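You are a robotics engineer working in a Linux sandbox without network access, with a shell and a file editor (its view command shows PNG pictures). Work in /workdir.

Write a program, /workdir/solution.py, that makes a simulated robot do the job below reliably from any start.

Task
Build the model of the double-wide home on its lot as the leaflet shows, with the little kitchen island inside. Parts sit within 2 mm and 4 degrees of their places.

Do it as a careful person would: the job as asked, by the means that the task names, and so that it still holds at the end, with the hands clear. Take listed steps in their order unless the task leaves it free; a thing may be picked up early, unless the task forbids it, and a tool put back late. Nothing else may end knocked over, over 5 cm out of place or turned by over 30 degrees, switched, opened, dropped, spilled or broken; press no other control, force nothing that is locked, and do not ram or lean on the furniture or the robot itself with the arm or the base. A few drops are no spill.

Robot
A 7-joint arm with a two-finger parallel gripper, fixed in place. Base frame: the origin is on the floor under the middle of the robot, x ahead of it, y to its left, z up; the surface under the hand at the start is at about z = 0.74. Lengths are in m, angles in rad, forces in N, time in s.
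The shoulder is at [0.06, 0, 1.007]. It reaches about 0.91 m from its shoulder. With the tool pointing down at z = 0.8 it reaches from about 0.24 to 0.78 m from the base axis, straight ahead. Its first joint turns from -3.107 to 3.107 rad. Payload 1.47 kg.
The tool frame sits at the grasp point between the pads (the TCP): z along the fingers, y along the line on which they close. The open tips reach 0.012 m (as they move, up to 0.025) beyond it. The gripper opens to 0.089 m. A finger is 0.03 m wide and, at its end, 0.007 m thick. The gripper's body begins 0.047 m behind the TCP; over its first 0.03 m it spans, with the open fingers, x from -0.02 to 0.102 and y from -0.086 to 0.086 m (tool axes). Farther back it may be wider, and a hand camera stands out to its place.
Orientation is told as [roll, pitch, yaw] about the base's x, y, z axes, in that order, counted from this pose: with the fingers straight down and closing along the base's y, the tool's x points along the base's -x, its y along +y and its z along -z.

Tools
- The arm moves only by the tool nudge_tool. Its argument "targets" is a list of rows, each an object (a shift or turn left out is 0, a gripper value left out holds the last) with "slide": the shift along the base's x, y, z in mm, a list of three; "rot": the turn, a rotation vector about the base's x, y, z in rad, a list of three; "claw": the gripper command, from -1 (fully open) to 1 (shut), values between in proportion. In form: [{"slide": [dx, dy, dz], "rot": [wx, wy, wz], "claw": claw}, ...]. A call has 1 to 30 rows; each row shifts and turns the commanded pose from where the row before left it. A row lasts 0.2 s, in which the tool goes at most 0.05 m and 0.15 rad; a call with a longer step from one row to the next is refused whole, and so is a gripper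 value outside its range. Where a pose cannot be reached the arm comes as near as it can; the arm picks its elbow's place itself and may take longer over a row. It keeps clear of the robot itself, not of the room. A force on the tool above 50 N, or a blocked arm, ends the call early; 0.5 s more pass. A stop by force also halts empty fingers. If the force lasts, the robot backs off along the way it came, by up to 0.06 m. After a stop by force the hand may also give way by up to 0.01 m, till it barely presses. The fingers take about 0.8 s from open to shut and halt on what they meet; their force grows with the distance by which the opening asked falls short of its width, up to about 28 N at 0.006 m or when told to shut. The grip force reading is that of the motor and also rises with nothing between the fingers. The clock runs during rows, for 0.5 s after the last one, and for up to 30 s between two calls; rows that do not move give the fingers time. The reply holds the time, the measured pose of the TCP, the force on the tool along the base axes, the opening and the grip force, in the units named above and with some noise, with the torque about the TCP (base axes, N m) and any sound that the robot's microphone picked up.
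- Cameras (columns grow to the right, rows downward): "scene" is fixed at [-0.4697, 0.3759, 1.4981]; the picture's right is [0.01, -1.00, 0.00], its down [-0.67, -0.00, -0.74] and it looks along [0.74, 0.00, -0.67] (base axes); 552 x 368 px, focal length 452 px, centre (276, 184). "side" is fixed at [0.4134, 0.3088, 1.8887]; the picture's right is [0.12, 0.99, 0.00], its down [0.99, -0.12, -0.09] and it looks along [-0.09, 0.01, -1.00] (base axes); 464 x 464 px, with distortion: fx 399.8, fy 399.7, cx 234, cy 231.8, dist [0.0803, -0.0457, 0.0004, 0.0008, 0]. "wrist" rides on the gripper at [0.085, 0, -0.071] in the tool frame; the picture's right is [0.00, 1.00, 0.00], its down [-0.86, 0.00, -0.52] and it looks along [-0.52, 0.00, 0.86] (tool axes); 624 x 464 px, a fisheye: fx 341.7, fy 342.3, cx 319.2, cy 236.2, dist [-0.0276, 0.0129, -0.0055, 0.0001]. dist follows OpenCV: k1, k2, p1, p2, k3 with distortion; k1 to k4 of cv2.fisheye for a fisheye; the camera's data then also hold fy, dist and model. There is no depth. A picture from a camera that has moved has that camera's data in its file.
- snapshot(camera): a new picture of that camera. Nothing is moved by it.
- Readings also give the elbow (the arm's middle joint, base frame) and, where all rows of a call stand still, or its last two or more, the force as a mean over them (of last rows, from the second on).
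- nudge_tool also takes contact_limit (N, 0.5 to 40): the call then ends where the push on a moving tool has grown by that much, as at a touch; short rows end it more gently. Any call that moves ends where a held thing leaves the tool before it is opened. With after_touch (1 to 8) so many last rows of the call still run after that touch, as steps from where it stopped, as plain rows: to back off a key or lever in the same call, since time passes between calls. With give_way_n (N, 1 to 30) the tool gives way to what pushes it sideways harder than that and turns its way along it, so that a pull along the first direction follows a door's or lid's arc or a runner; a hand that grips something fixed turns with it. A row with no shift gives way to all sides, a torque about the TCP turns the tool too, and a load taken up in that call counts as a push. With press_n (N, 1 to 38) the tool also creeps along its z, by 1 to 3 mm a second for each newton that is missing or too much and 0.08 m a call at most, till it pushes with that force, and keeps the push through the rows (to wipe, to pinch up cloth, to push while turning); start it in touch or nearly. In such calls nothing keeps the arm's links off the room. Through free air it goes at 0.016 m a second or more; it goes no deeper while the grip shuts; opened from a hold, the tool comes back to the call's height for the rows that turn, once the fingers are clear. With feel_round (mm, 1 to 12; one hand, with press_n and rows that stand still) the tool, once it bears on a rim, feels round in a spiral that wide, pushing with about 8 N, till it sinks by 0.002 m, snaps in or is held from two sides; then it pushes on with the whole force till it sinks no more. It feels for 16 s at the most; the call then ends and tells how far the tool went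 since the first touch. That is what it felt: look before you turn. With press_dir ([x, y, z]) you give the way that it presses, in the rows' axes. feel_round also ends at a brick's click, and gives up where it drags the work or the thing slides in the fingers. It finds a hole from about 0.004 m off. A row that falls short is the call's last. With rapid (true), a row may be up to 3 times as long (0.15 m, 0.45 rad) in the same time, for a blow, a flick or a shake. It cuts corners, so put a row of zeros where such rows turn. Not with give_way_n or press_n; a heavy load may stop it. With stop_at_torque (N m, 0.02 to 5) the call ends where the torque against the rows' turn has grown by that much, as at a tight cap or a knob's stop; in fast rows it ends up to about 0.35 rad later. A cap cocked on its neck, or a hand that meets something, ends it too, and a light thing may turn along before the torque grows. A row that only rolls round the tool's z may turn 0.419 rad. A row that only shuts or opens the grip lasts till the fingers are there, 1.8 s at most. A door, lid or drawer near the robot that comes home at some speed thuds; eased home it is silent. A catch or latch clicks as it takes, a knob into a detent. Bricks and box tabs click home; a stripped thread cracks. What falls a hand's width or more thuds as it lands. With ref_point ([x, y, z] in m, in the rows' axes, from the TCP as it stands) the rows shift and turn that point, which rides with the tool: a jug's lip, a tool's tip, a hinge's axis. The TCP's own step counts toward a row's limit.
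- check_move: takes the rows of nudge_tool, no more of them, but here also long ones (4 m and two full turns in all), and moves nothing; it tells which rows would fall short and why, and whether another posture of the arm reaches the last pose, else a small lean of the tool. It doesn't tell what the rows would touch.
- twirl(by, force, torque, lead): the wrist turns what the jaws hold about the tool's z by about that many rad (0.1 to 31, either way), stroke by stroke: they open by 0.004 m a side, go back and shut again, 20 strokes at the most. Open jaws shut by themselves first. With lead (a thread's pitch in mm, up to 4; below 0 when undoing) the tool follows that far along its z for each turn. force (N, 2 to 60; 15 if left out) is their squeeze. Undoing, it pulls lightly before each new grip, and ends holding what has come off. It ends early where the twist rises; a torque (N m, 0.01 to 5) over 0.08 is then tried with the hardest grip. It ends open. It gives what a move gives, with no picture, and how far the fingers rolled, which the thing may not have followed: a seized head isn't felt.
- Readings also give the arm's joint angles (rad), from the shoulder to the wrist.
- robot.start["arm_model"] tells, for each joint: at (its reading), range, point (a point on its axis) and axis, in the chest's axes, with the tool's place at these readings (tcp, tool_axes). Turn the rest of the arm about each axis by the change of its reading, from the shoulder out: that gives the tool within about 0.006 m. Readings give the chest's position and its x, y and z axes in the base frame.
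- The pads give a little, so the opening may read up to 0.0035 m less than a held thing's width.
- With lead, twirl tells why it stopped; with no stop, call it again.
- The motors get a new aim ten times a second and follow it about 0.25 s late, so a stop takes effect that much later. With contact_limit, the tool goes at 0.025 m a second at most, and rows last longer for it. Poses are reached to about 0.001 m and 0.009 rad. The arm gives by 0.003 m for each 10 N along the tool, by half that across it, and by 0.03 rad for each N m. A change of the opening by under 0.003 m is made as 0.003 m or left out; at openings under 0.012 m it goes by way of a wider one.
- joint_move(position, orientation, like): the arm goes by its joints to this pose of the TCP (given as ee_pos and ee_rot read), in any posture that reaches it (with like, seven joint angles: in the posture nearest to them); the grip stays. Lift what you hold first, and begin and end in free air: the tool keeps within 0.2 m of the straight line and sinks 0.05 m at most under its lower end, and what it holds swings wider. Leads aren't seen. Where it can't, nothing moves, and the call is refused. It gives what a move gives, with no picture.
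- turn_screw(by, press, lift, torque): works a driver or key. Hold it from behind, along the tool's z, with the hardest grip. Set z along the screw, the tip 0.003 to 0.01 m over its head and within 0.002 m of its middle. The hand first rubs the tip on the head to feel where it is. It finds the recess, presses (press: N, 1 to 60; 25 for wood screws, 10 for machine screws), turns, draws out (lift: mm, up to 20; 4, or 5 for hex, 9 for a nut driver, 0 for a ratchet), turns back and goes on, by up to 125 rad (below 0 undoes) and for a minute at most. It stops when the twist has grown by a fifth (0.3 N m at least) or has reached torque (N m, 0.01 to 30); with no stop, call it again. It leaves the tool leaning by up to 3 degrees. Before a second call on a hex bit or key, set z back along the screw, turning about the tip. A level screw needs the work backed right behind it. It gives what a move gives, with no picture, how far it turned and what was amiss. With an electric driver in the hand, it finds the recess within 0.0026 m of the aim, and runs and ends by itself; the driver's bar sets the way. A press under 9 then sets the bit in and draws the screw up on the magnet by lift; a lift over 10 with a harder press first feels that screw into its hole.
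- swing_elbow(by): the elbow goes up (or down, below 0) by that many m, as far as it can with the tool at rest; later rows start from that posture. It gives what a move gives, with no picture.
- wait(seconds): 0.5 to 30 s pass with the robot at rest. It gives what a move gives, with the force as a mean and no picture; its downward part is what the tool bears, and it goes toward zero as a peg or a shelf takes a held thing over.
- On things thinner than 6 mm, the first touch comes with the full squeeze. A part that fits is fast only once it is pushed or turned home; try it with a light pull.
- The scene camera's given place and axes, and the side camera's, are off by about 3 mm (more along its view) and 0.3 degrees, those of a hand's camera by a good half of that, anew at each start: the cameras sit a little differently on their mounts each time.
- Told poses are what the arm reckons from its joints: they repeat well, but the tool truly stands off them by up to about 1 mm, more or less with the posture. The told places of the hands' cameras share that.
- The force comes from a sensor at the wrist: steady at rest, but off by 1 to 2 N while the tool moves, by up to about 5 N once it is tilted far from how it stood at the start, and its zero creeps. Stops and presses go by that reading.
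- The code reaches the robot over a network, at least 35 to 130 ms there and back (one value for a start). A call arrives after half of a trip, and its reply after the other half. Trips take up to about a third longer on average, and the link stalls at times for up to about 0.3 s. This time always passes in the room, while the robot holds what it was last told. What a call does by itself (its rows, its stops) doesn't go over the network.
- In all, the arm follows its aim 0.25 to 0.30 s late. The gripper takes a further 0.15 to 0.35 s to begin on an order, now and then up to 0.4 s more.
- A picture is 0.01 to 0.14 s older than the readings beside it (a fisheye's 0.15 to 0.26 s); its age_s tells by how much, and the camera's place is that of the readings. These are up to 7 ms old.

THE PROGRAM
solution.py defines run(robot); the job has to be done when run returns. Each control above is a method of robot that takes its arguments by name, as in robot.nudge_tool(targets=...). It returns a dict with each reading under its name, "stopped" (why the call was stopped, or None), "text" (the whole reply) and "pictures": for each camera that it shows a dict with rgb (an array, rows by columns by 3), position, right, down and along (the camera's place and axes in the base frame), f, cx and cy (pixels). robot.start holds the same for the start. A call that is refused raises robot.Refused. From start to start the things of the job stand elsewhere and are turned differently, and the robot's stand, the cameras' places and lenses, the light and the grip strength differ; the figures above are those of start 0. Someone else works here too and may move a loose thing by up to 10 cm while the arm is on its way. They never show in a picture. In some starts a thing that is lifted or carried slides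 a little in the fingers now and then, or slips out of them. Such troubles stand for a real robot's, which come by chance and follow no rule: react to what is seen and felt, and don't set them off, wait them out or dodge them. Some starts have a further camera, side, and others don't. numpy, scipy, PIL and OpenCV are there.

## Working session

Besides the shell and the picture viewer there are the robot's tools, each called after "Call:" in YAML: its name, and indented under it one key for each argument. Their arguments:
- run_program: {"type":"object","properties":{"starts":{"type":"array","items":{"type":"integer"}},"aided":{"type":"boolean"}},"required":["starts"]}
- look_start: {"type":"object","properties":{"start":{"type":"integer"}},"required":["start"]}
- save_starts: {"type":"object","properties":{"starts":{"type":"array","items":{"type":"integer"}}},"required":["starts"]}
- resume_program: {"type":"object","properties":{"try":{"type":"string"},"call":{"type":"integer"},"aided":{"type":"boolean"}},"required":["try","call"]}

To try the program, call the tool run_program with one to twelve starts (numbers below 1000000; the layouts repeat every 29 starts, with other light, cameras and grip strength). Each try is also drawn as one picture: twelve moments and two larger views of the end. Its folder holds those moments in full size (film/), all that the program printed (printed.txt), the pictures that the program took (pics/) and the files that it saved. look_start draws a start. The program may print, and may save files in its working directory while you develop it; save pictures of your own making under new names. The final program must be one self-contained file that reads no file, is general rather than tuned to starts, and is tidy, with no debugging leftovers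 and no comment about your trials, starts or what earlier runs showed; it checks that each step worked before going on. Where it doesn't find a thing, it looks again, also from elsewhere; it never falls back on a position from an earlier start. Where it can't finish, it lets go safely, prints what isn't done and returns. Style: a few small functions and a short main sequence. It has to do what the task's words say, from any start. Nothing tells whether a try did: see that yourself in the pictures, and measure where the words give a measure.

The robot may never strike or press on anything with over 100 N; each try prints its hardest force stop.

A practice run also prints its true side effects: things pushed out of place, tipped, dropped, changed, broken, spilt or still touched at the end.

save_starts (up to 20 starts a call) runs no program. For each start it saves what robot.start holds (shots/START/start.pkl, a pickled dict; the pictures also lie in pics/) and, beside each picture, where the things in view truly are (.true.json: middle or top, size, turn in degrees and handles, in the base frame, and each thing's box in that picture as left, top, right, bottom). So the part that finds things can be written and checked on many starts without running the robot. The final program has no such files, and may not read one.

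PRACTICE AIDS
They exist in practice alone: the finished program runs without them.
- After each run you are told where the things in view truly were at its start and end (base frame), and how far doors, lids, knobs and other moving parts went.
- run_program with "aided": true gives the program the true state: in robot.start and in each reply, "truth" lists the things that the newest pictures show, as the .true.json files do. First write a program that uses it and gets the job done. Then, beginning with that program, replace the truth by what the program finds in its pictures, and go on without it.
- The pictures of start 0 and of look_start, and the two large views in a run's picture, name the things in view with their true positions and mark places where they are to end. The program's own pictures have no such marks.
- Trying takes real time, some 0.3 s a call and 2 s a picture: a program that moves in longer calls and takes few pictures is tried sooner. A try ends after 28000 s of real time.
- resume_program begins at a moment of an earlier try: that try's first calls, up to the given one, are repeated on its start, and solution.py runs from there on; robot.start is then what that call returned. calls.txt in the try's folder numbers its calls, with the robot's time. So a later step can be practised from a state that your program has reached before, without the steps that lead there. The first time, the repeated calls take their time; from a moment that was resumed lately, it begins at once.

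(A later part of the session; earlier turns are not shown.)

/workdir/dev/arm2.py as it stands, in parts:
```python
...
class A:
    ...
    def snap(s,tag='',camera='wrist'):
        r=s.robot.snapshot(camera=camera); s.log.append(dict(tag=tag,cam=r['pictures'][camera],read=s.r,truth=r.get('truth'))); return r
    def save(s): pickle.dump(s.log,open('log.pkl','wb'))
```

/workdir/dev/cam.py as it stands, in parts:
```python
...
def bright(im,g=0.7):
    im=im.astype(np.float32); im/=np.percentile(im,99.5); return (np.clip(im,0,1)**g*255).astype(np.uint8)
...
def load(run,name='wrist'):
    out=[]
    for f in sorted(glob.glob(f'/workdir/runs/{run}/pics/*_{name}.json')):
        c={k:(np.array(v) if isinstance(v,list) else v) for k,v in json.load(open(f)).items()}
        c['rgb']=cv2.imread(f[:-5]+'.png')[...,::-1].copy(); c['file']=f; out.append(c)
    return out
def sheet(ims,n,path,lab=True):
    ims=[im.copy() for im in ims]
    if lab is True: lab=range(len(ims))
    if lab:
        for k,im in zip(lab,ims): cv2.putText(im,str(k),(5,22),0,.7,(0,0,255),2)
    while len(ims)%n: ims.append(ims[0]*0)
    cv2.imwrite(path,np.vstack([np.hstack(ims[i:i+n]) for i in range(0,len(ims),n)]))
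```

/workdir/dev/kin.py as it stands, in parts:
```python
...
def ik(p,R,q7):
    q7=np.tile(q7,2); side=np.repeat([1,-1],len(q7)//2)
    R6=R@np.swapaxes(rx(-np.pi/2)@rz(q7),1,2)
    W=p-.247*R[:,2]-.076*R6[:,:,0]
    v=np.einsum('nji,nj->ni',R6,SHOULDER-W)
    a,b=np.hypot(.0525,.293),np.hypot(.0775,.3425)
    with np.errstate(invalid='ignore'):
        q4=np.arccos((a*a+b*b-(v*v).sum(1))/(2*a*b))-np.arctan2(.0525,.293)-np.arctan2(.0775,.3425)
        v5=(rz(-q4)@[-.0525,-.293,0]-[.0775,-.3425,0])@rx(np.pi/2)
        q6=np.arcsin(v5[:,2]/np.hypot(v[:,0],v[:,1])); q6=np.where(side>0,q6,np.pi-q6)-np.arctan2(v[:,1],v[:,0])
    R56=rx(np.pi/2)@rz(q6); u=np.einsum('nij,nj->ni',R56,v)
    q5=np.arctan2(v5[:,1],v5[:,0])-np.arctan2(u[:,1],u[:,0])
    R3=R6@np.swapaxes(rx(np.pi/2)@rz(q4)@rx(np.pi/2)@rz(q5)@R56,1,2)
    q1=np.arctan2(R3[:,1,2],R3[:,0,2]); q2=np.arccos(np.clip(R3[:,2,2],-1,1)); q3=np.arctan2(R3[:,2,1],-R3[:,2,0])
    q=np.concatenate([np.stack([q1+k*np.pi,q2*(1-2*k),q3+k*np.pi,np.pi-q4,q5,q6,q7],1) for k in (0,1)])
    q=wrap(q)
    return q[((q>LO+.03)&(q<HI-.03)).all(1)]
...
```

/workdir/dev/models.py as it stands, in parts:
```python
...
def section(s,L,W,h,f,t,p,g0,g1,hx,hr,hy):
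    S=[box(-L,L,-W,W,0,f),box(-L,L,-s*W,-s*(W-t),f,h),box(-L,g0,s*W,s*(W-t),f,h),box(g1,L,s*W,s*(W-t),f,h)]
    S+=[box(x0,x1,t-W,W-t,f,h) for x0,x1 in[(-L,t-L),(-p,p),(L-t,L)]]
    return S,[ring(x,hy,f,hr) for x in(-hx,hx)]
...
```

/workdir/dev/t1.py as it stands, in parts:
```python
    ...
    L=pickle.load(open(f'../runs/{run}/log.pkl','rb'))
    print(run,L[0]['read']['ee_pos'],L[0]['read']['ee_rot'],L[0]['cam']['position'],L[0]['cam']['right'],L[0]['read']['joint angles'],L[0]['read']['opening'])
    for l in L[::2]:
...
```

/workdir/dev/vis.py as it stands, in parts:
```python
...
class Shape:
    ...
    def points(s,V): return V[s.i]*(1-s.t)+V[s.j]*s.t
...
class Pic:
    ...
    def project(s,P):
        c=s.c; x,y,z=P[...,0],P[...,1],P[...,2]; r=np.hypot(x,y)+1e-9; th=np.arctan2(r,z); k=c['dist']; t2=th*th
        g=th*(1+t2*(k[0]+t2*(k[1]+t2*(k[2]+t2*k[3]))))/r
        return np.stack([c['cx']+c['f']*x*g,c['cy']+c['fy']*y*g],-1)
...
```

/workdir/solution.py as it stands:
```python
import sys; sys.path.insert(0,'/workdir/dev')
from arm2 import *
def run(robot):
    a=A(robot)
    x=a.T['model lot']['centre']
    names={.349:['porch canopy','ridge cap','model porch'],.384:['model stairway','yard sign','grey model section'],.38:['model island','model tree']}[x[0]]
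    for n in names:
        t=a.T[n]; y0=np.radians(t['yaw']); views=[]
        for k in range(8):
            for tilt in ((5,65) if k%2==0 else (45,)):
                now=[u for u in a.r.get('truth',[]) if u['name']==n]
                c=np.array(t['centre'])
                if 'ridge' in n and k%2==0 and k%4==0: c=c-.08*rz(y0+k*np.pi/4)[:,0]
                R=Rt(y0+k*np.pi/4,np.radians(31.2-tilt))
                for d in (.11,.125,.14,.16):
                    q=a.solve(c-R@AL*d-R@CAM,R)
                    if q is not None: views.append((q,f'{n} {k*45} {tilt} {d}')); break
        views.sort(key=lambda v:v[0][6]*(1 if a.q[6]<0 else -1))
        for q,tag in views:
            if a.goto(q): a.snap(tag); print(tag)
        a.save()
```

View /workdir/view/a.png

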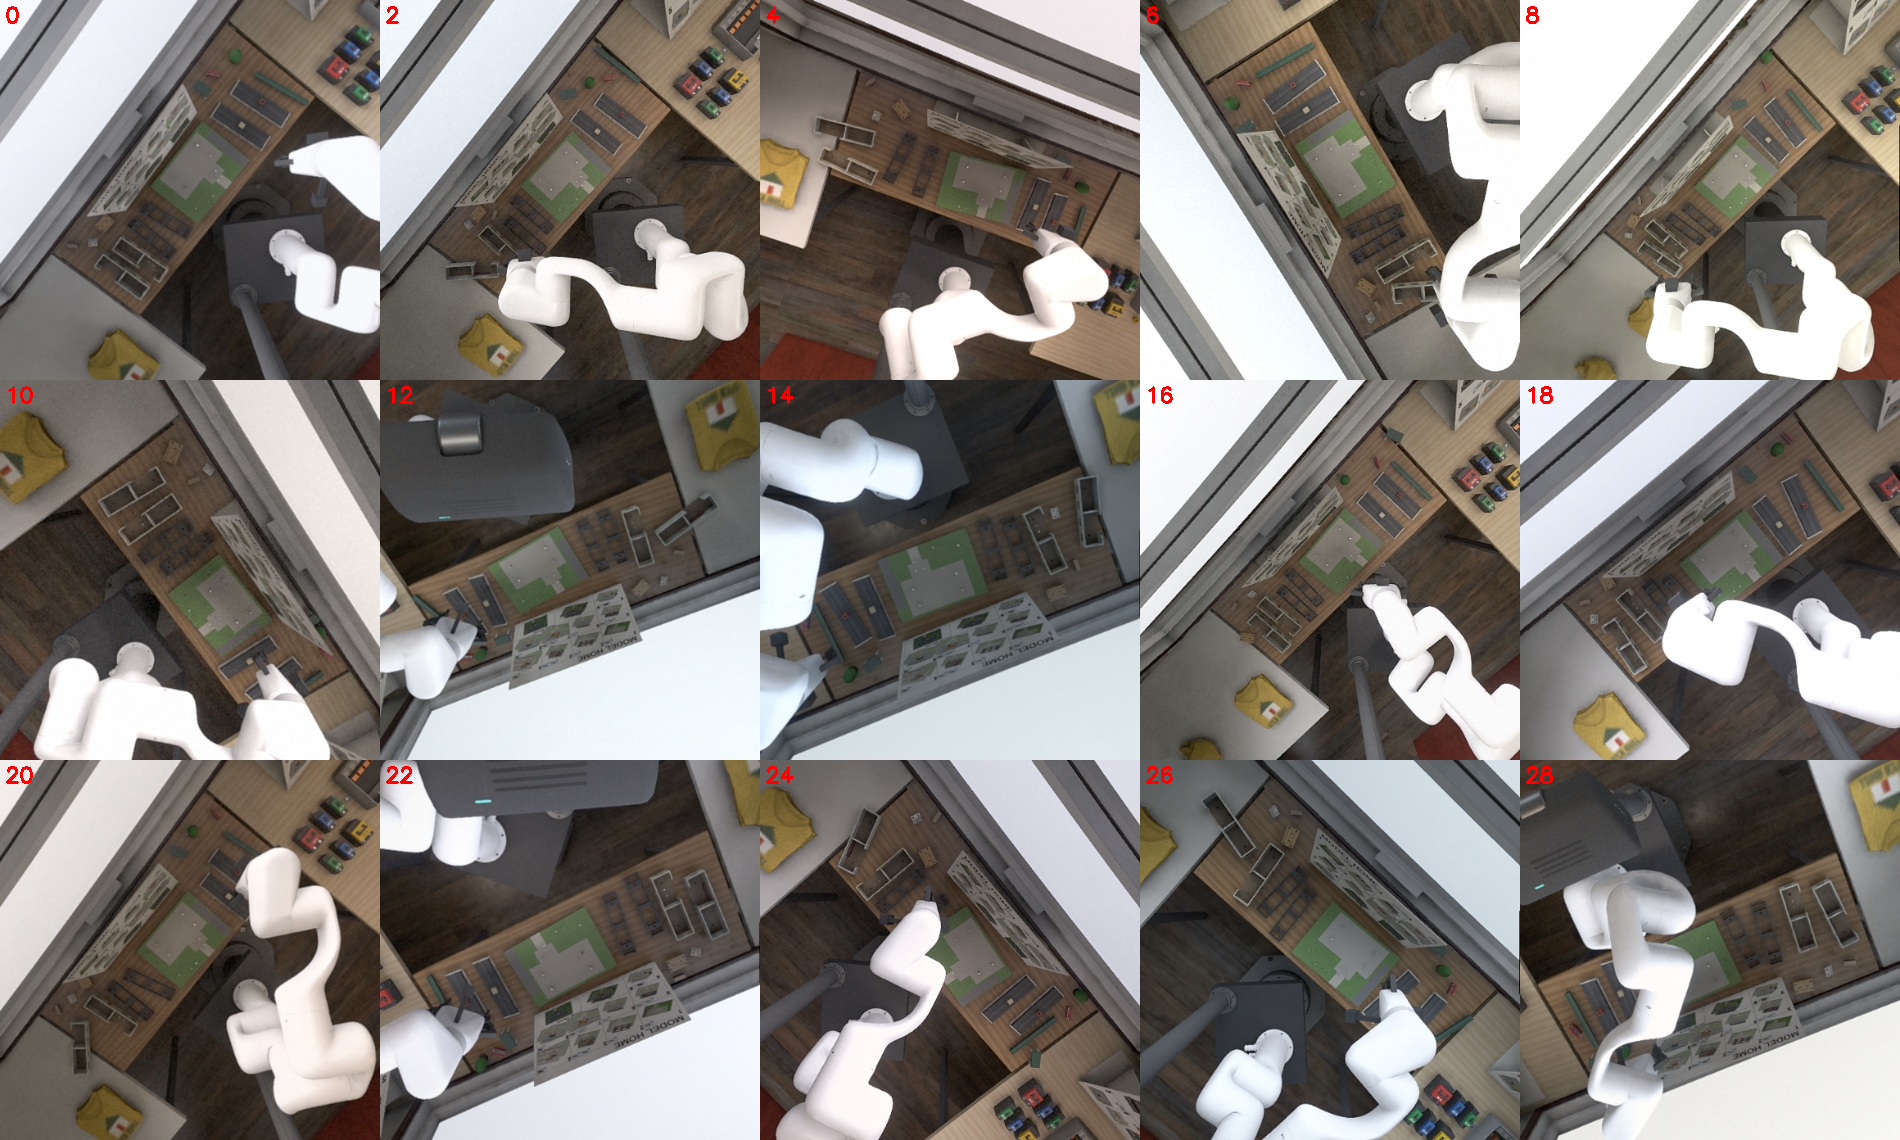

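```bash
mkdir -p /workdir/src; cd /workdir/src
cat > 00_head.py <<'E'
"""Builds the model of the double-wide home on its lot, in the order of the leaflet.

Every part is known by its shape and is found and measured by its edges in the wrist camera's
pictures. Lengths are in mm, and poses are 4x4 matrices in the base frame unless said otherwise.
"""
import heapq
import itertools

import cv2
import numpy as np
from numpy.linalg import inv, norm
from scipy.spatial import ConvexHull
from scipy.spatial.transform import Rotation

TABLE = 740.0


class Failed(Exception):
    """A step did not work out."""
E
cat > 10_geometry.py <<'E'
# ---------------------------------------------------------------- geometry

def frame(p=(0, 0, 0), R=np.eye(3)):
    T = np.eye(4)
    T[:3, :3], T[:3, 3] = R, p
    return T


def twist(v):
    """The pose given by a shift and a rotation vector."""
    return frame(v[:3], Rotation.from_rotvec(v[3:]).as_matrix())


def untwist(T):
    return np.r_[T[:3, 3], Rotation.from_matrix(T[:3, :3]).as_rotvec()]


def flat(x=0, y=0, z=0, yaw=0):
    return twist([x, y, z, 0, 0, yaw])


def pitched(angle):
    return twist([0, 0, 0, 0, angle, 0])


def apply(T, P):
    return P @ T[:3, :3].T + T[:3, 3]


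def unit(v):
    return v / (norm(v, axis=-1, keepdims=True) + 1e-12)


def heading(T):
    return np.arctan2(T[1, 0], T[0, 0])


def box(x0, x1, y0, y1, z0, z1):
    return np.array(list(itertools.product((x0, x1), (y0, y1), (z0, z1))), float)


def block(x, y, z0, z1):
    return box(-x, x, -y, y, z0, z1)


def bar(x0, x1, *section):
    """A bar along x with the given (y, z) cross-section."""
    return np.array([(x, y, z) for x in (x0, x1) for y, z in section], float)


def ring(x, y, z, r):
    a = np.arange(20) * np.pi / 10
    return np.stack([x + r * np.cos(a), y + r * np.sin(a), np.full(20, z)], 1)


def lathe(x, y, *profile):
    """An upright round body with the given (z, radius) profile."""
    return np.vstack([ring(x, y, z, r) for z, r in profile])


def outline(z, *corners):
    return np.array([(x, y, z) for x, y in corners], float)


class Solid:
    """The convex body round some corners."""

    def __init__(self, corners):
        hull = ConvexHull(corners)
        faces = hull.equations
        self.planes = faces[np.unique(faces.round(4) + 0.0, axis=0, return_index=True)[1]]
        self.middle = corners.mean(0)
        self.radius = norm(corners - self.middle, axis=1).max()
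        self.edges = [(corners[tri[k - 1]], corners[tri[k - 2]], faces[f, :3], faces[beside[k], :3])
                      for f, (tri, beside) in enumerate(zip(hull.simplices, hull.neighbors)) for k in range(3)
                      if beside[k] > f and faces[f, :3] @ faces[beside[k], :3] < 0.9995]

    def distance(self, P):
        """How far the points are outside, at least."""
        return (P @ self.planes[:, :3].T + self.planes[:, 3]).max(-1)

    def hides(self, P, eye, shrink):
        """Which of the lines from the points to the eye pass through the body."""
        hidden = norm(np.cross(unit(P - eye), self.middle - eye), axis=1) < self.radius - shrink
        start = P[hidden] @ self.planes[:, :3].T + self.planes[:, 3] + shrink
        rate = (eye - P[hidden]) @ self.planes[:, :3].T + 1e-9
        cross = -start / rate
        hidden[hidden] = np.where(rate < 0, cross, 0).max(1, initial=0) < np.where(rate > 0, cross, 1).min(1, initial=1)
        return hidden


class Shape:
    """Convex solids and outlines drawn on them, with sample points along all edges."""

    def __init__(self, solids, outlines=(), step=2.0):
        self.solids = [Solid(corners) for corners in solids]
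        self.corners = np.vstack(solids)
        self.low, self.high = self.corners.min(0), self.corners.max(0)
        edges = [edge for solid in self.solids for edge in solid.edges]
        for line in outlines:
            normal = unit(np.cross(line, np.roll(line, -1, 0)).sum(0))
            edges += [(p, q, normal, normal) for p, q in zip(line, np.roll(line, -1, 0))]
        rows = []
        for p, q, a, b in edges:
            n = max(1, round(norm(q - p) / step))
            rows += [(p + (q - p) * (k + 0.5) / n, unit(q - p), a, b) for k in range(n)]
        P, D, a, b = np.moveaxis(np.array(rows), 1, 0)
        cos = (a * b).sum(1, keepdims=True)
        sides = unit(a - cos * b) - b / 2, unit(b - cos * a) - a / 2, unit(a + b)
        filled = sum(self.distance(P + 0.2 * side) < 0 for side in sides)
        real = (cos[:, 0] > 0.9999) | (filled == 0) | (filled == 2)
        self.points, self.along, self.faces = P[real], D[real], np.stack([a, b])[:, real]
        self.hollow = (filled == 2)[real]
        self.round = ((cos > 0.9) & (cos < 0.9999))[real, 0]

    def distance(self, P):
        return np.min([solid.distance(P) for solid in self.solids], 0)

    def hides(self, P, eye, shrink=0.15):
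        return np.any([solid.hides(P, eye, shrink) for solid in self.solids], 0)

    def seen_from(self, eye):
        """Which edge points show from there. Round surfaces show only their outline."""
        a, b = (unit(eye - self.points) * self.faces).sum(-1)
        seen = np.where(self.round, a * b < 0, (np.maximum(a, b) > 0.05) | self.hollow)
        seen[seen] = ~self.hides(self.points[seen], eye)
        return seen
E
cat > 40_arm.py <<'E'
# ---------------------------------------------------------------- the arm

SHOULDER = np.array([60.0, 0.0, 1007.0])
LINKS = [(0, 0, 0), (-90, 0, 0), (90, 0, 293), (90, 52.5, 0), (90, 77.5, 342.5), (90, 0, 0), (-90, 76, 247)]
JOINT_LOW = np.array([-3.0, -1.98, -3.0, 0.0, -3.0, -1.6, -3.0])
JOINT_HIGH = np.array([3.0, 2.0, 3.0, 3.1, 3.0, 3.05, 3.0])
DOWN = np.diag([-1.0, 1.0, -1.0, 1.0])
WIDEST = 88.8


def about(axis, angle):
    """Rotation matrices about x (0) or z (2), for one angle or many."""
    c, s = np.cos(angle), np.sin(angle)
    o, l = 0 * c, 0 * c + 1
    rows = [l, o, o, o, c, -s, o, s, c] if axis == 0 else [c, -s, o, s, c, o, o, o, l]
    return np.stack(rows, -1).reshape(*np.shape(angle), 3, 3)


def link_frames(q):
    """Origin and axes of each link, the tool last, for one posture or many."""
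    p, R, frames = SHOULDER, np.eye(3), []
    for i, (turn, a, d) in enumerate(LINKS):
        p = p + R[..., 0] * a
        R = R @ about(0, np.radians(turn)) @ about(2, np.pi - q[..., i] if i == 3 else q[..., i])
        p = p + R[..., 2] * d
        frames.append((p, R))
    return frames


def tool_at(q):
    return frame(*link_frames(q)[6])


def postures(tool):
    """Joint angles that give this tool pose, in closed form for many angles of the last joint."""
    q7 = np.tile(np.linspace(-2.99, 2.99, 300), 2)
    square = about(0, np.pi / 2)
    R6 = tool[:3, :3] @ about(2, -q7) @ square
    v = np.einsum('nji,nj->ni', R6, SHOULDER - tool[:3, 3] + 247 * tool[:3, 2] + 76 * R6[:, :, 0])
    upper, fore = np.hypot(52.5, 293), np.hypot(77.5, 342.5)
    with np.errstate(invalid='ignore'):
        q4 = np.arccos((upper ** 2 + fore ** 2 - (v * v).sum(1)) / (2 * upper * fore))
        q4 -= np.arctan2(52.5, 293) + np.arctan2(77.5, 342.5)
        v5 = (about(2, -q4) @ [-52.5, -293, 0] - [77.5, -342.5, 0]) @ square
        q6 = np.arcsin(v5[:, 2] / np.hypot(v[:, 0], v[:, 1]))
    q6 = np.r_[q6[:300], np.pi - q6[300:]] - np.arctan2(v[:, 1], v[:, 0])
    R56 = square @ about(2, q6)
    u = np.einsum('nij,nj->ni', R56, v)
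    q5 = np.arctan2(v5[:, 1], v5[:, 0]) - np.arctan2(u[:, 1], u[:, 0])
    R3 = R6 @ np.swapaxes(square @ about(2, q4) @ square @ about(2, q5) @ R56, 1, 2)
    q1, q3 = np.arctan2(R3[:, 1, 2], R3[:, 0, 2]), np.arctan2(R3[:, 2, 1], -R3[:, 2, 0])
    q2 = np.arccos(np.clip(R3[:, 2, 2], -1, 1))
    q = np.vstack([np.stack([q1 + k * np.pi, q2 * (1 - 2 * k), q3 + k * np.pi, np.pi - q4, q5, q6, q7], 1) for k in (0, 1)])
    q = (q + np.pi) % (2 * np.pi) - np.pi
    return q[((q > JOINT_LOW) & (q < JOINT_HIGH)).all(1)]


def awkwardness(q):
    """Zero for an arm that lies in one upright plane with its joints far from their ends."""
    return (abs(q[..., 2]) + 0.4 * abs(q[..., 4]) + 2 * np.maximum(abs(q[..., 6]) - 2.85, 0)
            + 3 * np.maximum(0.4 - q[..., 3], 0))


def tip(opening):
    """How far the finger tips reach beyond the tool frame."""
    return np.sqrt(55 ** 2 - (opening / 2 - 9) ** 2) - 29.9


def hand_balls(opening):
    """Balls (x, y, z, radius) in the tool frame that fill the fingers, the gripper and the camera."""
    half, end = opening / 2, tip(opening)
    finger = [(x, half + r, end - up, r) for up, r in ((3, 3.5), (9, 4.4), (17, 5.2), (26, 6.2), (36, 7.2))
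              for x in np.linspace(r - 15.5, 15.5 - r, 5)]
    finger += [(x, half + 12, end - 48, 12) for x in (-7, 7)] + [(0, half + 21, end - 64, 20)]
    body = [(0, 15, -102, 38), (0, 15, -135, 38), (80, 14, -78, 25), (55, 0, -112, 26), (0, 0, -180, 45), (0, 0, -240, 55)]
    return np.array([(x, side * y, z, r) for x, y, z, r in finger + body for side in (-1, 1)])


def hand_shape(opening):
    """What may hide things from the wrist camera, in the tool frame."""
    y, z = opening / 2, tip(opening)
    solids = [box(-38, 38, -52, 52, -150, -62)]
    for side in (1, -1):
        solids.append(bar(-16, 16, (y, z), (y + 8, z), (y, z - 42), (y + 20, z - 42)) * [1, side, 1])
        solids.append(bar(-19, 19, (y + 2, z - 36), (y + 20, z - 36), (y + 36, z - 58), (y + 30, z - 72),
                          (10, -90), (10, -70)) * [1, side, 1])
    return [Solid(corners) for corners in solids]


def arm_balls(q, in_tool):
    """The balls of the hand and the forearm in the base frame, for many postures."""
    frames = link_frames(q)
    (elbow, _), (wrist, _), (p, R) = frames[3], frames[5], frames[6]
    hand = p[:, None] + in_tool[:, :3] @ np.swapaxes(R, 1, 2)
    forearm = elbow[:, None] + (wrist - elbow)[:, None] * np.linspace(0, 1, 6)[:, None]
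    return np.concatenate([hand, forearm], 1), np.r_[in_tool[:, 3], [75] * 6]


class Arm:
    """The robot's controls in mm and poses, with the latest readings."""

    def __init__(self, robot):
        self.robot = robot
        self.note(robot.start)

    def note(self, reply):
        turn = Rotation.from_euler('xyz', reply['ee_rot']).as_matrix()
        self.tool = frame(1000 * np.array(reply['ee_pos']), turn) @ DOWN
        self.q = np.array(reply['joint angles'])
        self.opening = 1000 * reply['opening']
        self.stopped = reply.get('stopped')

    def swing(self, q):
        """Goes by the joints to this posture."""
        tool = tool_at(q)
        angles = Rotation.from_matrix((tool @ DOWN)[:3, :3]).as_euler('xyz')
        self.note(self.robot.joint_move(position=(tool[:3, 3] / 1000).tolist(), orientation=angles.tolist(), like=q.tolist()))

    def slide(self, goal, step=25.0, **limits):
        """Goes straight to this tool pose, by rows of at most step."""
        shift = goal[:3, 3] - self.tool[:3, 3]
        turn = Rotation.from_matrix(goal[:3, :3] @ self.tool[:3, :3].T).as_rotvec()
        n = int(np.clip(np.ceil(max(norm(shift) / step, norm(turn) / 0.1)), 1, 30))
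        self.note(self.robot.nudge_tool(targets=[{'slide': (shift / n).tolist(), 'rot': (turn / n).tolist()}] * n, **limits))

    def rise(self, height, step=25.0, **limits):
        self.slide(flat(z=height) @ self.tool, step, **limits)

    def grip(self, opening):
        self.note(self.robot.nudge_tool(targets=[{'claw': float(np.clip(1 - 2 * opening / WIDEST, -1, 1))}]))

    def picture(self):
        return self.robot.snapshot(camera='wrist')['pictures']['wrist']
E
cat > ../dev/build.py <<'E'
import glob,sys
src='\n\n'.join(open(f).read() for f in sorted(glob.glob('/workdir/src/*.py')))
open('/workdir/dev/core.py','w').write(src)
if len(sys.argv)>1:
    open('/workdir/solution.py','w').write(src+('' if sys.argv[1]=='final' else '\n\n'+open('/workdir/dev/'+sys.argv[1]).read()))
E
cat > ../dev/s_under.py <<'E'
import pickle
def run(robot):
    a=Arm(robot); log=[]; sc=robot.start['pictures']['scene']
    T={t['name']:t for t in robot.start['truth']}
    def best(tool,lim=1.2):
        Q=postures(tool)
        return Q[awkwardness(Q).argmin()] if len(Q) and awkwardness(Q).min()<lim else None
    def snap(tag,cam):
        r=robot.snapshot(camera=cam); log.append(dict(tag=tag,cam=r['pictures'][cam],tool=a.tool,opening=a.opening,q=a.q,truth=r.get('truth'))); pickle.dump(log,open('log.pkl','wb'))
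        for t in r.get('truth',[]): T[t['name']]=t
    def high():
        p=a.tool[:3,3]; a.rise(90); n=unit(np.r_[p[:2]-SHOULDER[:2],0]); t=frame(SHOULDER+n*330+[0,0,120],a.tool[:3,:3]); q=best(t,3); a.swing(q); return q
    todo={'cooler roof':(18,21.5,np.pi/2),'chimney roof':(12,22,np.pi/2),'ridge cap':(18,12,0),'yard sign':(5.6,22,0),'model tree':(36,30,0),'model island':(13,3,0),'model chassis':(12,2,np.pi/2),'porch canopy':(31,46,0),'model porch':(40,6,0),'model stairway':(30,4,np.pi/2),'cream model section':(4,20,np.pi/2)}
    pick={.349:['cooler roof','chimney roof','ridge cap','model chassis'],.384:['yard sign','model stairway','cream model section','porch canopy'],.38:['model island','model tree','model porch']}[T['model lot']['centre'][0]]
    for name in pick:
        w,z,turn=todo[name]
        def grasp():
            t=T[name]; opts=[flat(t['centre'][0]*1000,t['centre'][1]*1000,TABLE+z+tip(w),np.radians(t['yaw'])+turn+k*np.pi)@DOWN for k in(0,1)]
            opts=[(abs(best(flat(z=90)@o)[6]-1.0),k,o) for k,o in enumerate(opts) if best(flat(z=90)@o) is not None]
            return min(opts)[2] if opts else None
        g=grasp()
        if g is None: print('skip',name); continue
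        n=unit(np.r_[g[:2,3]-SHOULDER[:2],0]); qh=best(frame(SHOULDER+n*330+[0,0,120],g[:3,:3]),3); a.swing(qh)
        a.swing(best(flat(z=90)@g)); snap(name+' before','wrist'); g=grasp()
        a.grip(w+12); a.slide(flat(z=30)@g); a.slide(g,5,contact_limit=6); print(name,a.stopped,(a.tool[:3,3]-g[:3,3]).round(2)); snap(name+' open','wrist')
        a.grip(0); print(' opening',a.opening); snap(name+' shut','wrist'); q0=a.q; high()
        c=1000*np.array(sc['position']); al=np.array(sc['along']); rt=np.array(sc['right']); dn=np.array(sc['down'])
        d=270 if 'roof' in name or 'ridge' in name or 'chassis' in name or 'section' in name else 170
        for k,(p,r) in enumerate([(0,0),(.6,0),(-.6,0),(0,.6),(0,-.6),(1.4,0)]):
            R=np.stack([dn,rt,-al],1); R=frame(c+al*d,R)@flat(yaw=0 if turn else np.pi/2)@twist([0,0,0,r,p,0])@flat(z=-tip(w)-z/2)
            Q=postures(R)
            if not len(Q): print('  no ik',k); continue
            Q=Q[np.abs(Q[:,0])<2.7] if (np.abs(Q[:,0])<2.7).any() else Q
            q=Q[(np.abs(Q-a.q).sum(1)).argmin()]
            try: a.swing(q); print('  ',k,a.stopped,q.round(1)); snap(f'{name} under {k}','scene')
            except robot.Refused as e: print('  refused',k)
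        a.swing(qh); a.swing(best(flat(z=90)@g)); snap(name+' back','wrist'); a.slide(flat(z=8)@g); a.slide(g,2,contact_limit=5); a.grip(w+12); high()
E
cd /workdir; python3 dev/build.py s_under.py; python3 -c "
import sys; sys.path.insert(0,'dev')
from core import *
import pickle
for s in (24,14,21):
    d=pickle.load(open(f'shots/{s}/start.pkl','rb')); print(d['pictures']['scene']['position'],d['pictures']['scene']['along'])
    class R: start=d
    a=Arm(R); print((tool_at(a.q)-a.tool).round(3)[:3,3]); Q=postures(a.tool); print(np.abs(Q-a.q).max(1).min())
"
```

```text
[-0.5206  0.531   1.4368] [ 0.7469 -0.1626 -0.6447]
[-0.181  0.221 -0.222]
0.09084572257246304
[-0.0882 -0.5774  1.4942] [ 0.539   0.5265 -0.6574]
[-0.035  0.075  0.219]
0.23164279543501864
[-0.4631  0.4568  1.4358] [ 0.7564 -0.1143 -0.644 ]
[-0.504  0.227  0.134]
0.02939399529322617
```

Call:
run_program:
  starts: [24,14,21]
  aided: true

```text
start 24: the program ran to its end; ended at 99 s after 101 calls; force stops 0; side effects: none; picture: runs/008_start24/film.png
truly, at the start (base frame, m): model lot middle [0.349, 0.275, 0.755], turned -50.0 degrees; model chassis middle [0.196, 0.408, 0.746], turned 40.0 degrees; model chassis middle [0.115, 0.482, 0.746], turned 46.0 degrees; cream model section middle [0.065, 0.529, 0.76], turned 44.0 degrees; grey model section middle [-0.022, 0.623, 0.76], turned -112.0 degrees; model island middle [0.217, 0.723, 0.746], turned -121.0 degrees; cooler roof middle [0.519, 0.141, 0.755], turned 47.0 degrees; chimney roof middle [0.622, 0.109, 0.758], turned 49.0 degrees; ridge cap middle [0.619, 0.017, 0.752], turned 45.0 degrees; model porch middle [0.197, 0.598, 0.748], turned -58.0 degrees; model stairway middle [0.152, 0.713, 0.746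], turned 28.0 degrees; porch canopy middle [0.629, -0.055, 0.768], turned -88.0 degrees; model tree middle [0.757, 0.184, 0.778], turned -177.0 degrees; yard sign middle [0.734, 0.113, 0.758], turned 93.0 degrees; model leaflet middle [0.449, 0.447, 0.89], turned -43.0 degrees; wide window middle [0.535, 0.535, 1.085], slid to -0.0 (shut 0.0, open 0.3)
truly, at the end (base frame, m): model lot middle [0.349, 0.275, 0.755], turned -50.0 degrees; model chassis middle [0.196, 0.408, 0.746], turned 40.0 degrees; model chassis middle [0.114, 0.483, 0.746], turned 46.0 degrees; cream model section middle [0.065, 0.529, 0.76], turned 44.0 degrees; grey model section middle [-0.022, 0.623, 0.76], turned -112.0 degrees; model island middle [0.217, 0.723, 0.746], turned -121.0 degrees; cooler roof middle [0.519, 0.141, 0.755], turned 47.0 degrees; chimney roof middle [0.646, 0.164, 0.758], turned 49.0 degrees; ridge cap middle [0.62, 0.017, 0.752], turned 45.0 degrees; model porch middle [0.197, 0.598, 0.748], turned -58.0 degrees; model stairway middle [0.152, 0.713, 0.746], turned 28.0 degrees; porch canopy middle [0.629, -0.055, 0.768], turned -88.0 degrees; model tree middle [0.757, 0.184, 0.778], turned -177.0 degrees; yard sign middle [0.734, 0.113, 0.758], turned 93.0 degrees
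truly, parts that move: wide window slides from 0 (shut) to 300 (open) mm: -0 at the start, -0 to -0 on the way, -0 at the end
cooler roof None [0.7 0.  0.5]
 opening 18.1
  refused 0
  refused 1
  refused 2
  refused 3
  refused 4
  refused 5
chimney roof None [-0.4  -0.1  -0.62]
 opening 0.0
  refused 0
  refused 1
  refused 2
  refused 3
  refused 4
  refused 5
ridge cap None [-0.4 -0.2 -1. ]
 opening 18.1
  refused 0
  refused 1
  refused 2
  refused 3
  refused 4
  no ik 5
model chassis None [-0.2  -1.1  -1.32]
 opening 11.9
  refused 0
   1 None [ 1.5 -0.1  0.4  2.   1.9  1.1  1.1]
  refused 2
  refused 3
  refused 4
   5 None [1.7 0.1 0.4 1.4 0.7 1.2 2.1]

start 14: the program ran to its end; ended at 121 s after 104 calls; force stops 0; side effects: none; picture: runs/008_start14/film.png
truly, at the start (base frame, m): model lot middle [0.384, 0.005, 0.755], turned -92.0 degrees; model chassis middle [0.378, 0.204, 0.746], turned -5.0 degrees; model chassis middle [0.4, 0.28, 0.746], turned 0.0 degrees; cream model section middle [0.411, 0.355, 0.76], turned 3.0 degrees; grey model section middle [0.382, 0.504, 0.76], turned -14.0 degrees; model island middle [0.52, 0.423, 0.746], turned -178.0 degrees; cooler roof middle [0.405, -0.203, 0.755], turned -1.0 degrees; chimney roof middle [0.39, -0.293, 0.758], turned -173.0 degrees; ridge cap middle [0.422, -0.367, 0.752], turned 0.0 degrees; model porch middle [0.577, 0.335, 0.748], turned -94.0 degrees; model stairway middle [0.348, 0.417, 0.746], turned 174.0 degrees; porch canopy middle [0.556, -0.271, 0.768], turned -72.0 degrees; model tree middle [0.567, -0.353, 0.778], turned -29.0 degrees; yard sign middle [0.365, -0.417, 0.758], turned 152.0 degrees; red double breaker middle [0.265, -0.535, 0.777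], turned -90.0 degrees; model leaflet middle [0.589, 0.042, 0.89], turned -90.0 degrees
truly, at the end (base frame, m): model lot middle [0.384, 0.005, 0.755], turned -92.0 degrees; model chassis middle [0.378, 0.204, 0.746], turned -5.0 degrees; model chassis middle [0.4, 0.28, 0.746], turned 0.0 degrees; cream model section middle [0.411, 0.355, 0.76], turned 3.0 degrees; grey model section middle [0.382, 0.504, 0.76], turned -14.0 degrees; model island middle [0.52, 0.423, 0.746], turned -178.0 degrees; cooler roof middle [0.405, -0.203, 0.755], turned -1.0 degrees; chimney roof middle [0.39, -0.293, 0.758], turned -173.0 degrees; ridge cap middle [0.422, -0.367, 0.752], turned 0.0 degrees; model porch middle [0.577, 0.335, 0.748], turned -94.0 degrees; model stairway middle [0.349, 0.418, 0.746], turned 174.0 degrees; porch canopy middle [0.556, -0.271, 0.768], turned -72.0 degrees; model tree middle [0.567, -0.353, 0.778], turned -29.0 degrees; yard sign middle [0.364, -0.417, 0.758], turned 152.0 degrees; model leaflet middle [0.589, 0.042, 0.89], turned -90.0 degrees; wide window middle [0.706, 0.05, 1.085], slid to -0.0 (shut 0.0, open 0.3)
truly, parts that move: wide window slides from 0 (shut) to 300 (open) mm: -0 at the start, -0 to -0 on the way, -0 at the end
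yard sign None [ 0.4  -0.3   0.35]
 opening 5.6
  refused 0
  refused 1
  refused 2
   3 None [-0.9 -0.5 -0.2  2.1 -1.8  1.3  0.1]
  refused 4
  refused 5
model stairway None [0.8  0.2  0.43]
 opening 30.0
  refused 0
   1 None [-0.3 -0.6 -0.6  2.1 -2.   1.6 -1.6]
  refused 2
  refused 3
  refused 4
   5 None [-0.3 -0.2 -0.7  1.3 -1.   1.6 -2.1]
cream model section None [-0.1   0.   -0.65]
 opening 4.0
  refused 0
  refused 1
  refused 2
  refused 3
  refused 4
  refused 5
porch canopy None [ 0.5  -0.6  -0.01]
 opening 30.8
  refused 0
  refused 1
  refused 2
   3 None [-0.6 -0.6 -0.4  2.1 -1.9  1.5  0. ]
  refused 4
  refused 5

start 21: the program ran to its end; ended at 78 s after 72 calls; force stops 0; side effects: none; picture: runs/008_start21/film.png
truly, at the start (base frame, m): model lot middle [0.38, 0.247, 0.755], turned -53.0 degrees; model chassis middle [0.22, 0.369, 0.746], turned 45.0 degrees; model chassis middle [0.213, 0.45, 0.746], turned 46.0 degrees; cream model section middle [0.129, 0.492, 0.76], turned 40.0 degrees; grey model section middle [0.082, 0.573, 0.76], turned 44.0 degrees; model island middle [-0.033, 0.55, 0.746], turned -91.0 degrees; cooler roof middle [0.534, 0.072, 0.755], turned 45.0 degrees; chimney roof middle [0.619, 0.034, 0.758], turned 49.0 degrees; ridge cap middle [0.655, -0.029, 0.752], turned 47.0 degrees; model porch middle [0.188, 0.677, 0.748], turned -49.0 degrees; model stairway middle [0.313, 0.568, 0.746], turned 86.0 degrees; porch canopy middle [0.725, 0.179, 0.768], turned 77.0 degrees; model tree middle [0.685, -0.064, 0.778], turned 132.0 degrees; yard sign middle [0.79, 0.084, 0.758], turned 163.0 degrees; model leaflet middle [0.504, 0.4, 0.89], turned -45.0 degrees; wide window middle [0.57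, 0.499, 1.085], slid to -0.0 (shut 0.0, open 0.3)
truly, at the end (base frame, m): model lot middle [0.38, 0.247, 0.755], turned -53.0 degrees; model chassis middle [0.22, 0.369, 0.746], turned 45.0 degrees; model chassis middle [0.213, 0.45, 0.746], turned 46.0 degrees; cream model section middle [0.129, 0.492, 0.76], turned 40.0 degrees; grey model section middle [0.082, 0.573, 0.76], turned 44.0 degrees; model island middle [-0.033, 0.551, 0.746], turned -91.0 degrees; cooler roof middle [0.534, 0.072, 0.755], turned 45.0 degrees; chimney roof middle [0.619, 0.034, 0.758], turned 49.0 degrees; ridge cap middle [0.655, -0.029, 0.752], turned 47.0 degrees; model porch middle [0.189, 0.676, 0.748], turned -49.0 degrees; model stairway middle [0.313, 0.568, 0.746], turned 86.0 degrees; porch canopy middle [0.725, 0.179, 0.768], turned 77.0 degrees; model tree middle [0.686, -0.065, 0.778], turned 142.0 degrees; yard sign middle [0.79, 0.084, 0.758], turned 163.0 degrees
truly, parts that move: wide window slides from 0 (shut) to 300 (open) mm: -0 at the start, -0 to -0 on the way, -0 at the end
model island None [ 0.2  -0.2   0.46]
 opening 12.200000000000001
  refused 0
  refused 1
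  refused 2
  refused 3
  refused 4
  no ik 5
model tree None [-0.2  -0.4   0.04]
 opening 36.0
  refused 0
  refused 1
  refused 2
  refused 3
  refused 4
  no ik 5
model porch None [-0.7   0.6   0.21]
 opening 40.0
  refused 0
  refused 1
  refused 2
  refused 3
  refused 4
  no ik 5
```

```bash
cd /workdir; grep -n -i "refus" runs/008_start24/calls.txt | head -3; sed -n 1,45p runs/008_start24/calls.txt | cut -c1-130; python3 - <<'E'
import sys; sys.path.insert(0,'dev')
import pickle,cam as cm,cv2,numpy as np
ims=[];lab=[]
for s in (24,14,21):
    for l in pickle.load(open(f'runs/008_start{s}/log.pkl','rb')):
        if s==24: print(l['tag'],[t['centre'] for t in l['truth'] if t['name']=='chimney roof'])
        if 'under' in l['tag']: ims.append(cm.bright(l['cam']['rgb'][...,::-1],.6)); lab.append(l['tag'])
cm.sheet(ims,3,'view/a.png',lab)
E
```

```text
1 4.2 s joint_move
2 5.7 s joint_move
3 5.8 s snapshot
4 7.4 s nudge_tool
5 8.6 s nudge_tool
6 10.3 s nudge_tool
7 10.4 s snapshot
8 11.8 s nudge_tool
9 11.8 s snapshot
10 13.2 s nudge_tool
11 14.8 s joint_move
12 15.9 s joint_move
13 17.5 s joint_move
14 17.5 s snapshot
15 18.9 s nudge_tool
16 20.5 s nudge_tool
17 21.7 s nudge_tool
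18 23.1 s nudge_tool
19 24.6 s joint_move
20 25.6 s joint_move
21 27.4 s joint_move
22 27.4 s snapshot
23 28.4 s nudge_tool
24 29.6 s nudge_tool
25 31.6 s nudge_tool
26 31.6 s snapshot
27 32.8 s nudge_tool
28 32.9 s snapshot
29 34.3 s nudge_tool
30 36.0 s joint_move
31 37.1 s joint_move
32 38.9 s joint_move
33 39.0 s snapshot
34 40.4 s nudge_tool
35 42.0 s nudge_tool
36 43.3 s nudge_tool
37 44.7 s nudge_tool
38 46.5 s joint_move
39 49.0 s joint_move
40 50.7 s joint_move
41 50.7 s snapshot
42 52.0 s nudge_tool
43 53.1 s nudge_tool
44 54.9 s nudge_tool
45 55.0 s snapshot
cooler roof before [[0.622, 0.109, 0.758]]
cooler roof open [[0.622, 0.109, 0.758]]
cooler roof shut [[0.622, 0.109, 0.758]]
cooler roof back [[0.622, 0.109, 0.758]]
chimney roof before [[0.622, 0.109, 0.758]]
chimney roof open [[0.646, 0.164, 0.758]]
chimney roof shut [[0.646, 0.164, 0.758]]
chimney roof back [[0.646, 0.164, 0.758]]
ridge cap before [[0.646, 0.164, 0.758]]
ridge cap open [[0.646, 0.164, 0.758]]
ridge cap shut [[0.646, 0.164, 0.758]]
ridge cap back [[0.646, 0.164, 0.758]]
model chassis before [[0.646, 0.164, 0.758]]
model chassis open [[0.646, 0.164, 0.758]]
model chassis shut [[0.646, 0.164, 0.758]]
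model chassis under 1 [[0.646, 0.164, 0.758]]
model chassis under 5 [[0.646, 0.164, 0.758]]
model chassis back [[0.646, 0.164, 0.758]]
```

View /workdir/view/a.png

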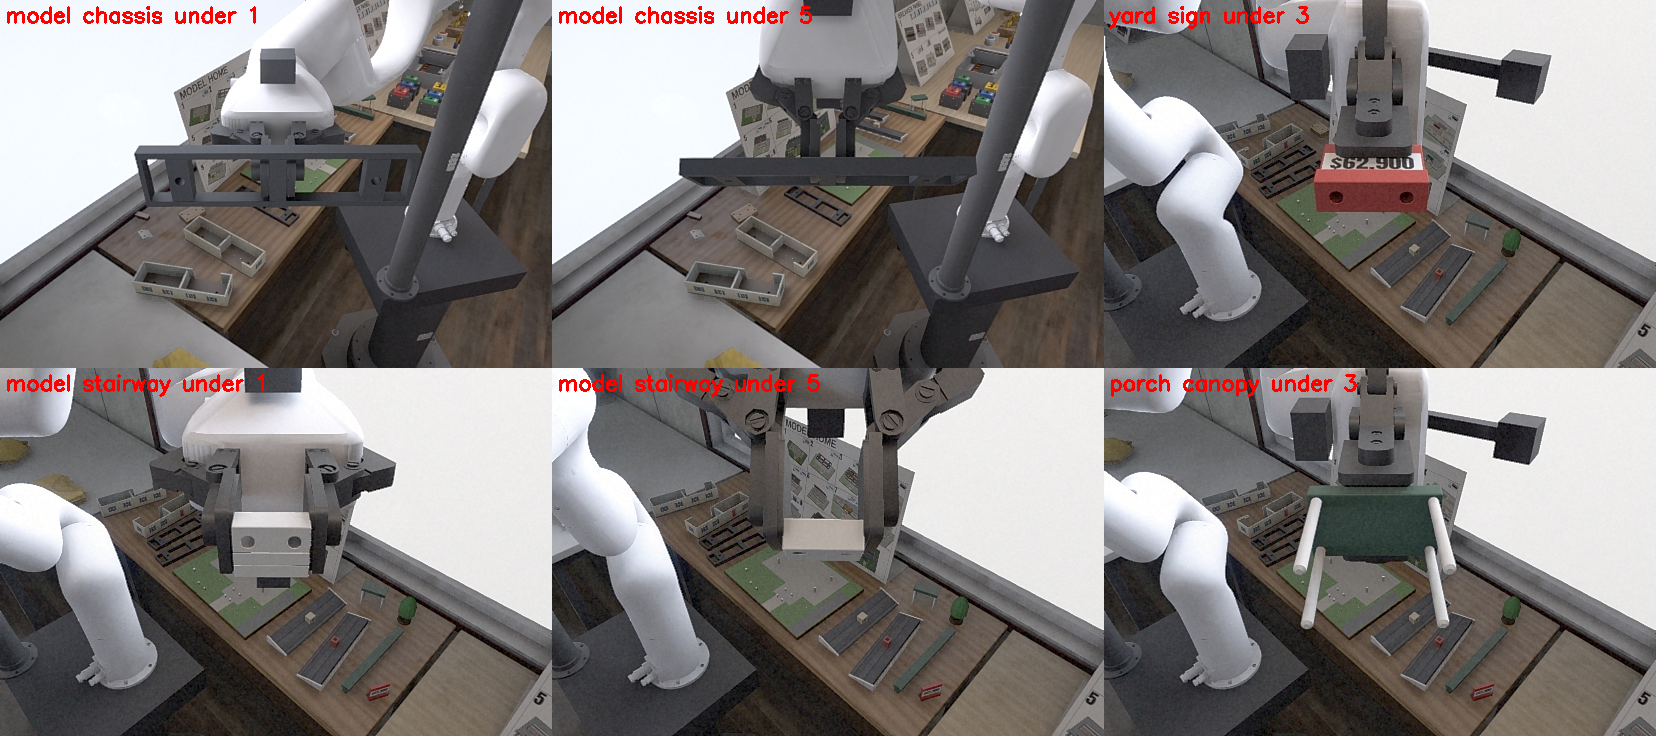

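```bash
cd /workdir; python3 - <<'E'
import sys; sys.path.insert(0,'dev')
from core import *
import pickle,cam as cm
ims=[];lab=[]
for s in (24,14):
    for l in pickle.load(open(f'runs/008_start{s}/log.pkl','rb')):
        if l['tag'] in('model chassis under 1','yard sign under 3','model stairway under 5','model stairway under 1'):
            im=cv2.resize(cm.bright(l['cam']['rgb'][...,::-1],.6),None,fx=1.6,fy=1.6); c={k:(np.array(v) if isinstance(v,list) else v) for k,v in l['cam'].items()}
            B,r=arm_balls(l['q'][None],hand_balls(l['opening']))
            for p,rr in zip(B[0],r):
                u=cm.project(c,p/1000)*1.6; d=(p/1000-c['position'])@c['along']
                cv2.circle(im,tuple(u.astype(int)),int(rr/1000/d*c['f']*1.6),(0,0,255),1)
            ims.append(im)
cm.sheet(ims,2,'view/a.png')
E
python3 - <<'E'
s=open('/workdir/dev/s_under.py').read()
s=s.replace("try: a.swing(q); print","try: steps(q); print").replace("a.swing(qh); a.swing(best(flat(z=90)@g)); snap(name+' back'","steps(qh); a.swing(best(flat(z=90)@g)); snap(name+' back'")
s=s.replace("    def high():","""    def steps(q):
        q0=a.q; n=int(np.abs(q-q0).max()/.7)+1
        for k in range(n): a.swing(q0+(q-q0)*(k+1)/n)
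    def high():""")
s=s.replace("{.349:['cooler roof','chimney roof','ridge cap','model chassis'],.384:['yard sign','model stairway','cream model section','porch canopy'],.38:['model island','model tree','model porch']}","{.384:['cooler roof','chimney roof','ridge cap','model island','cream model section','model tree']}")
s=s.replace("print('  ',k,a.stopped,q.round(1));","").replace("print('  refused',k)","print('  refused',k,str(e)[:200])")
open('/workdir/dev/s_under.py','w').write(s)
E
python3 dev/build.py s_under.py
```

```text
(no output)
```

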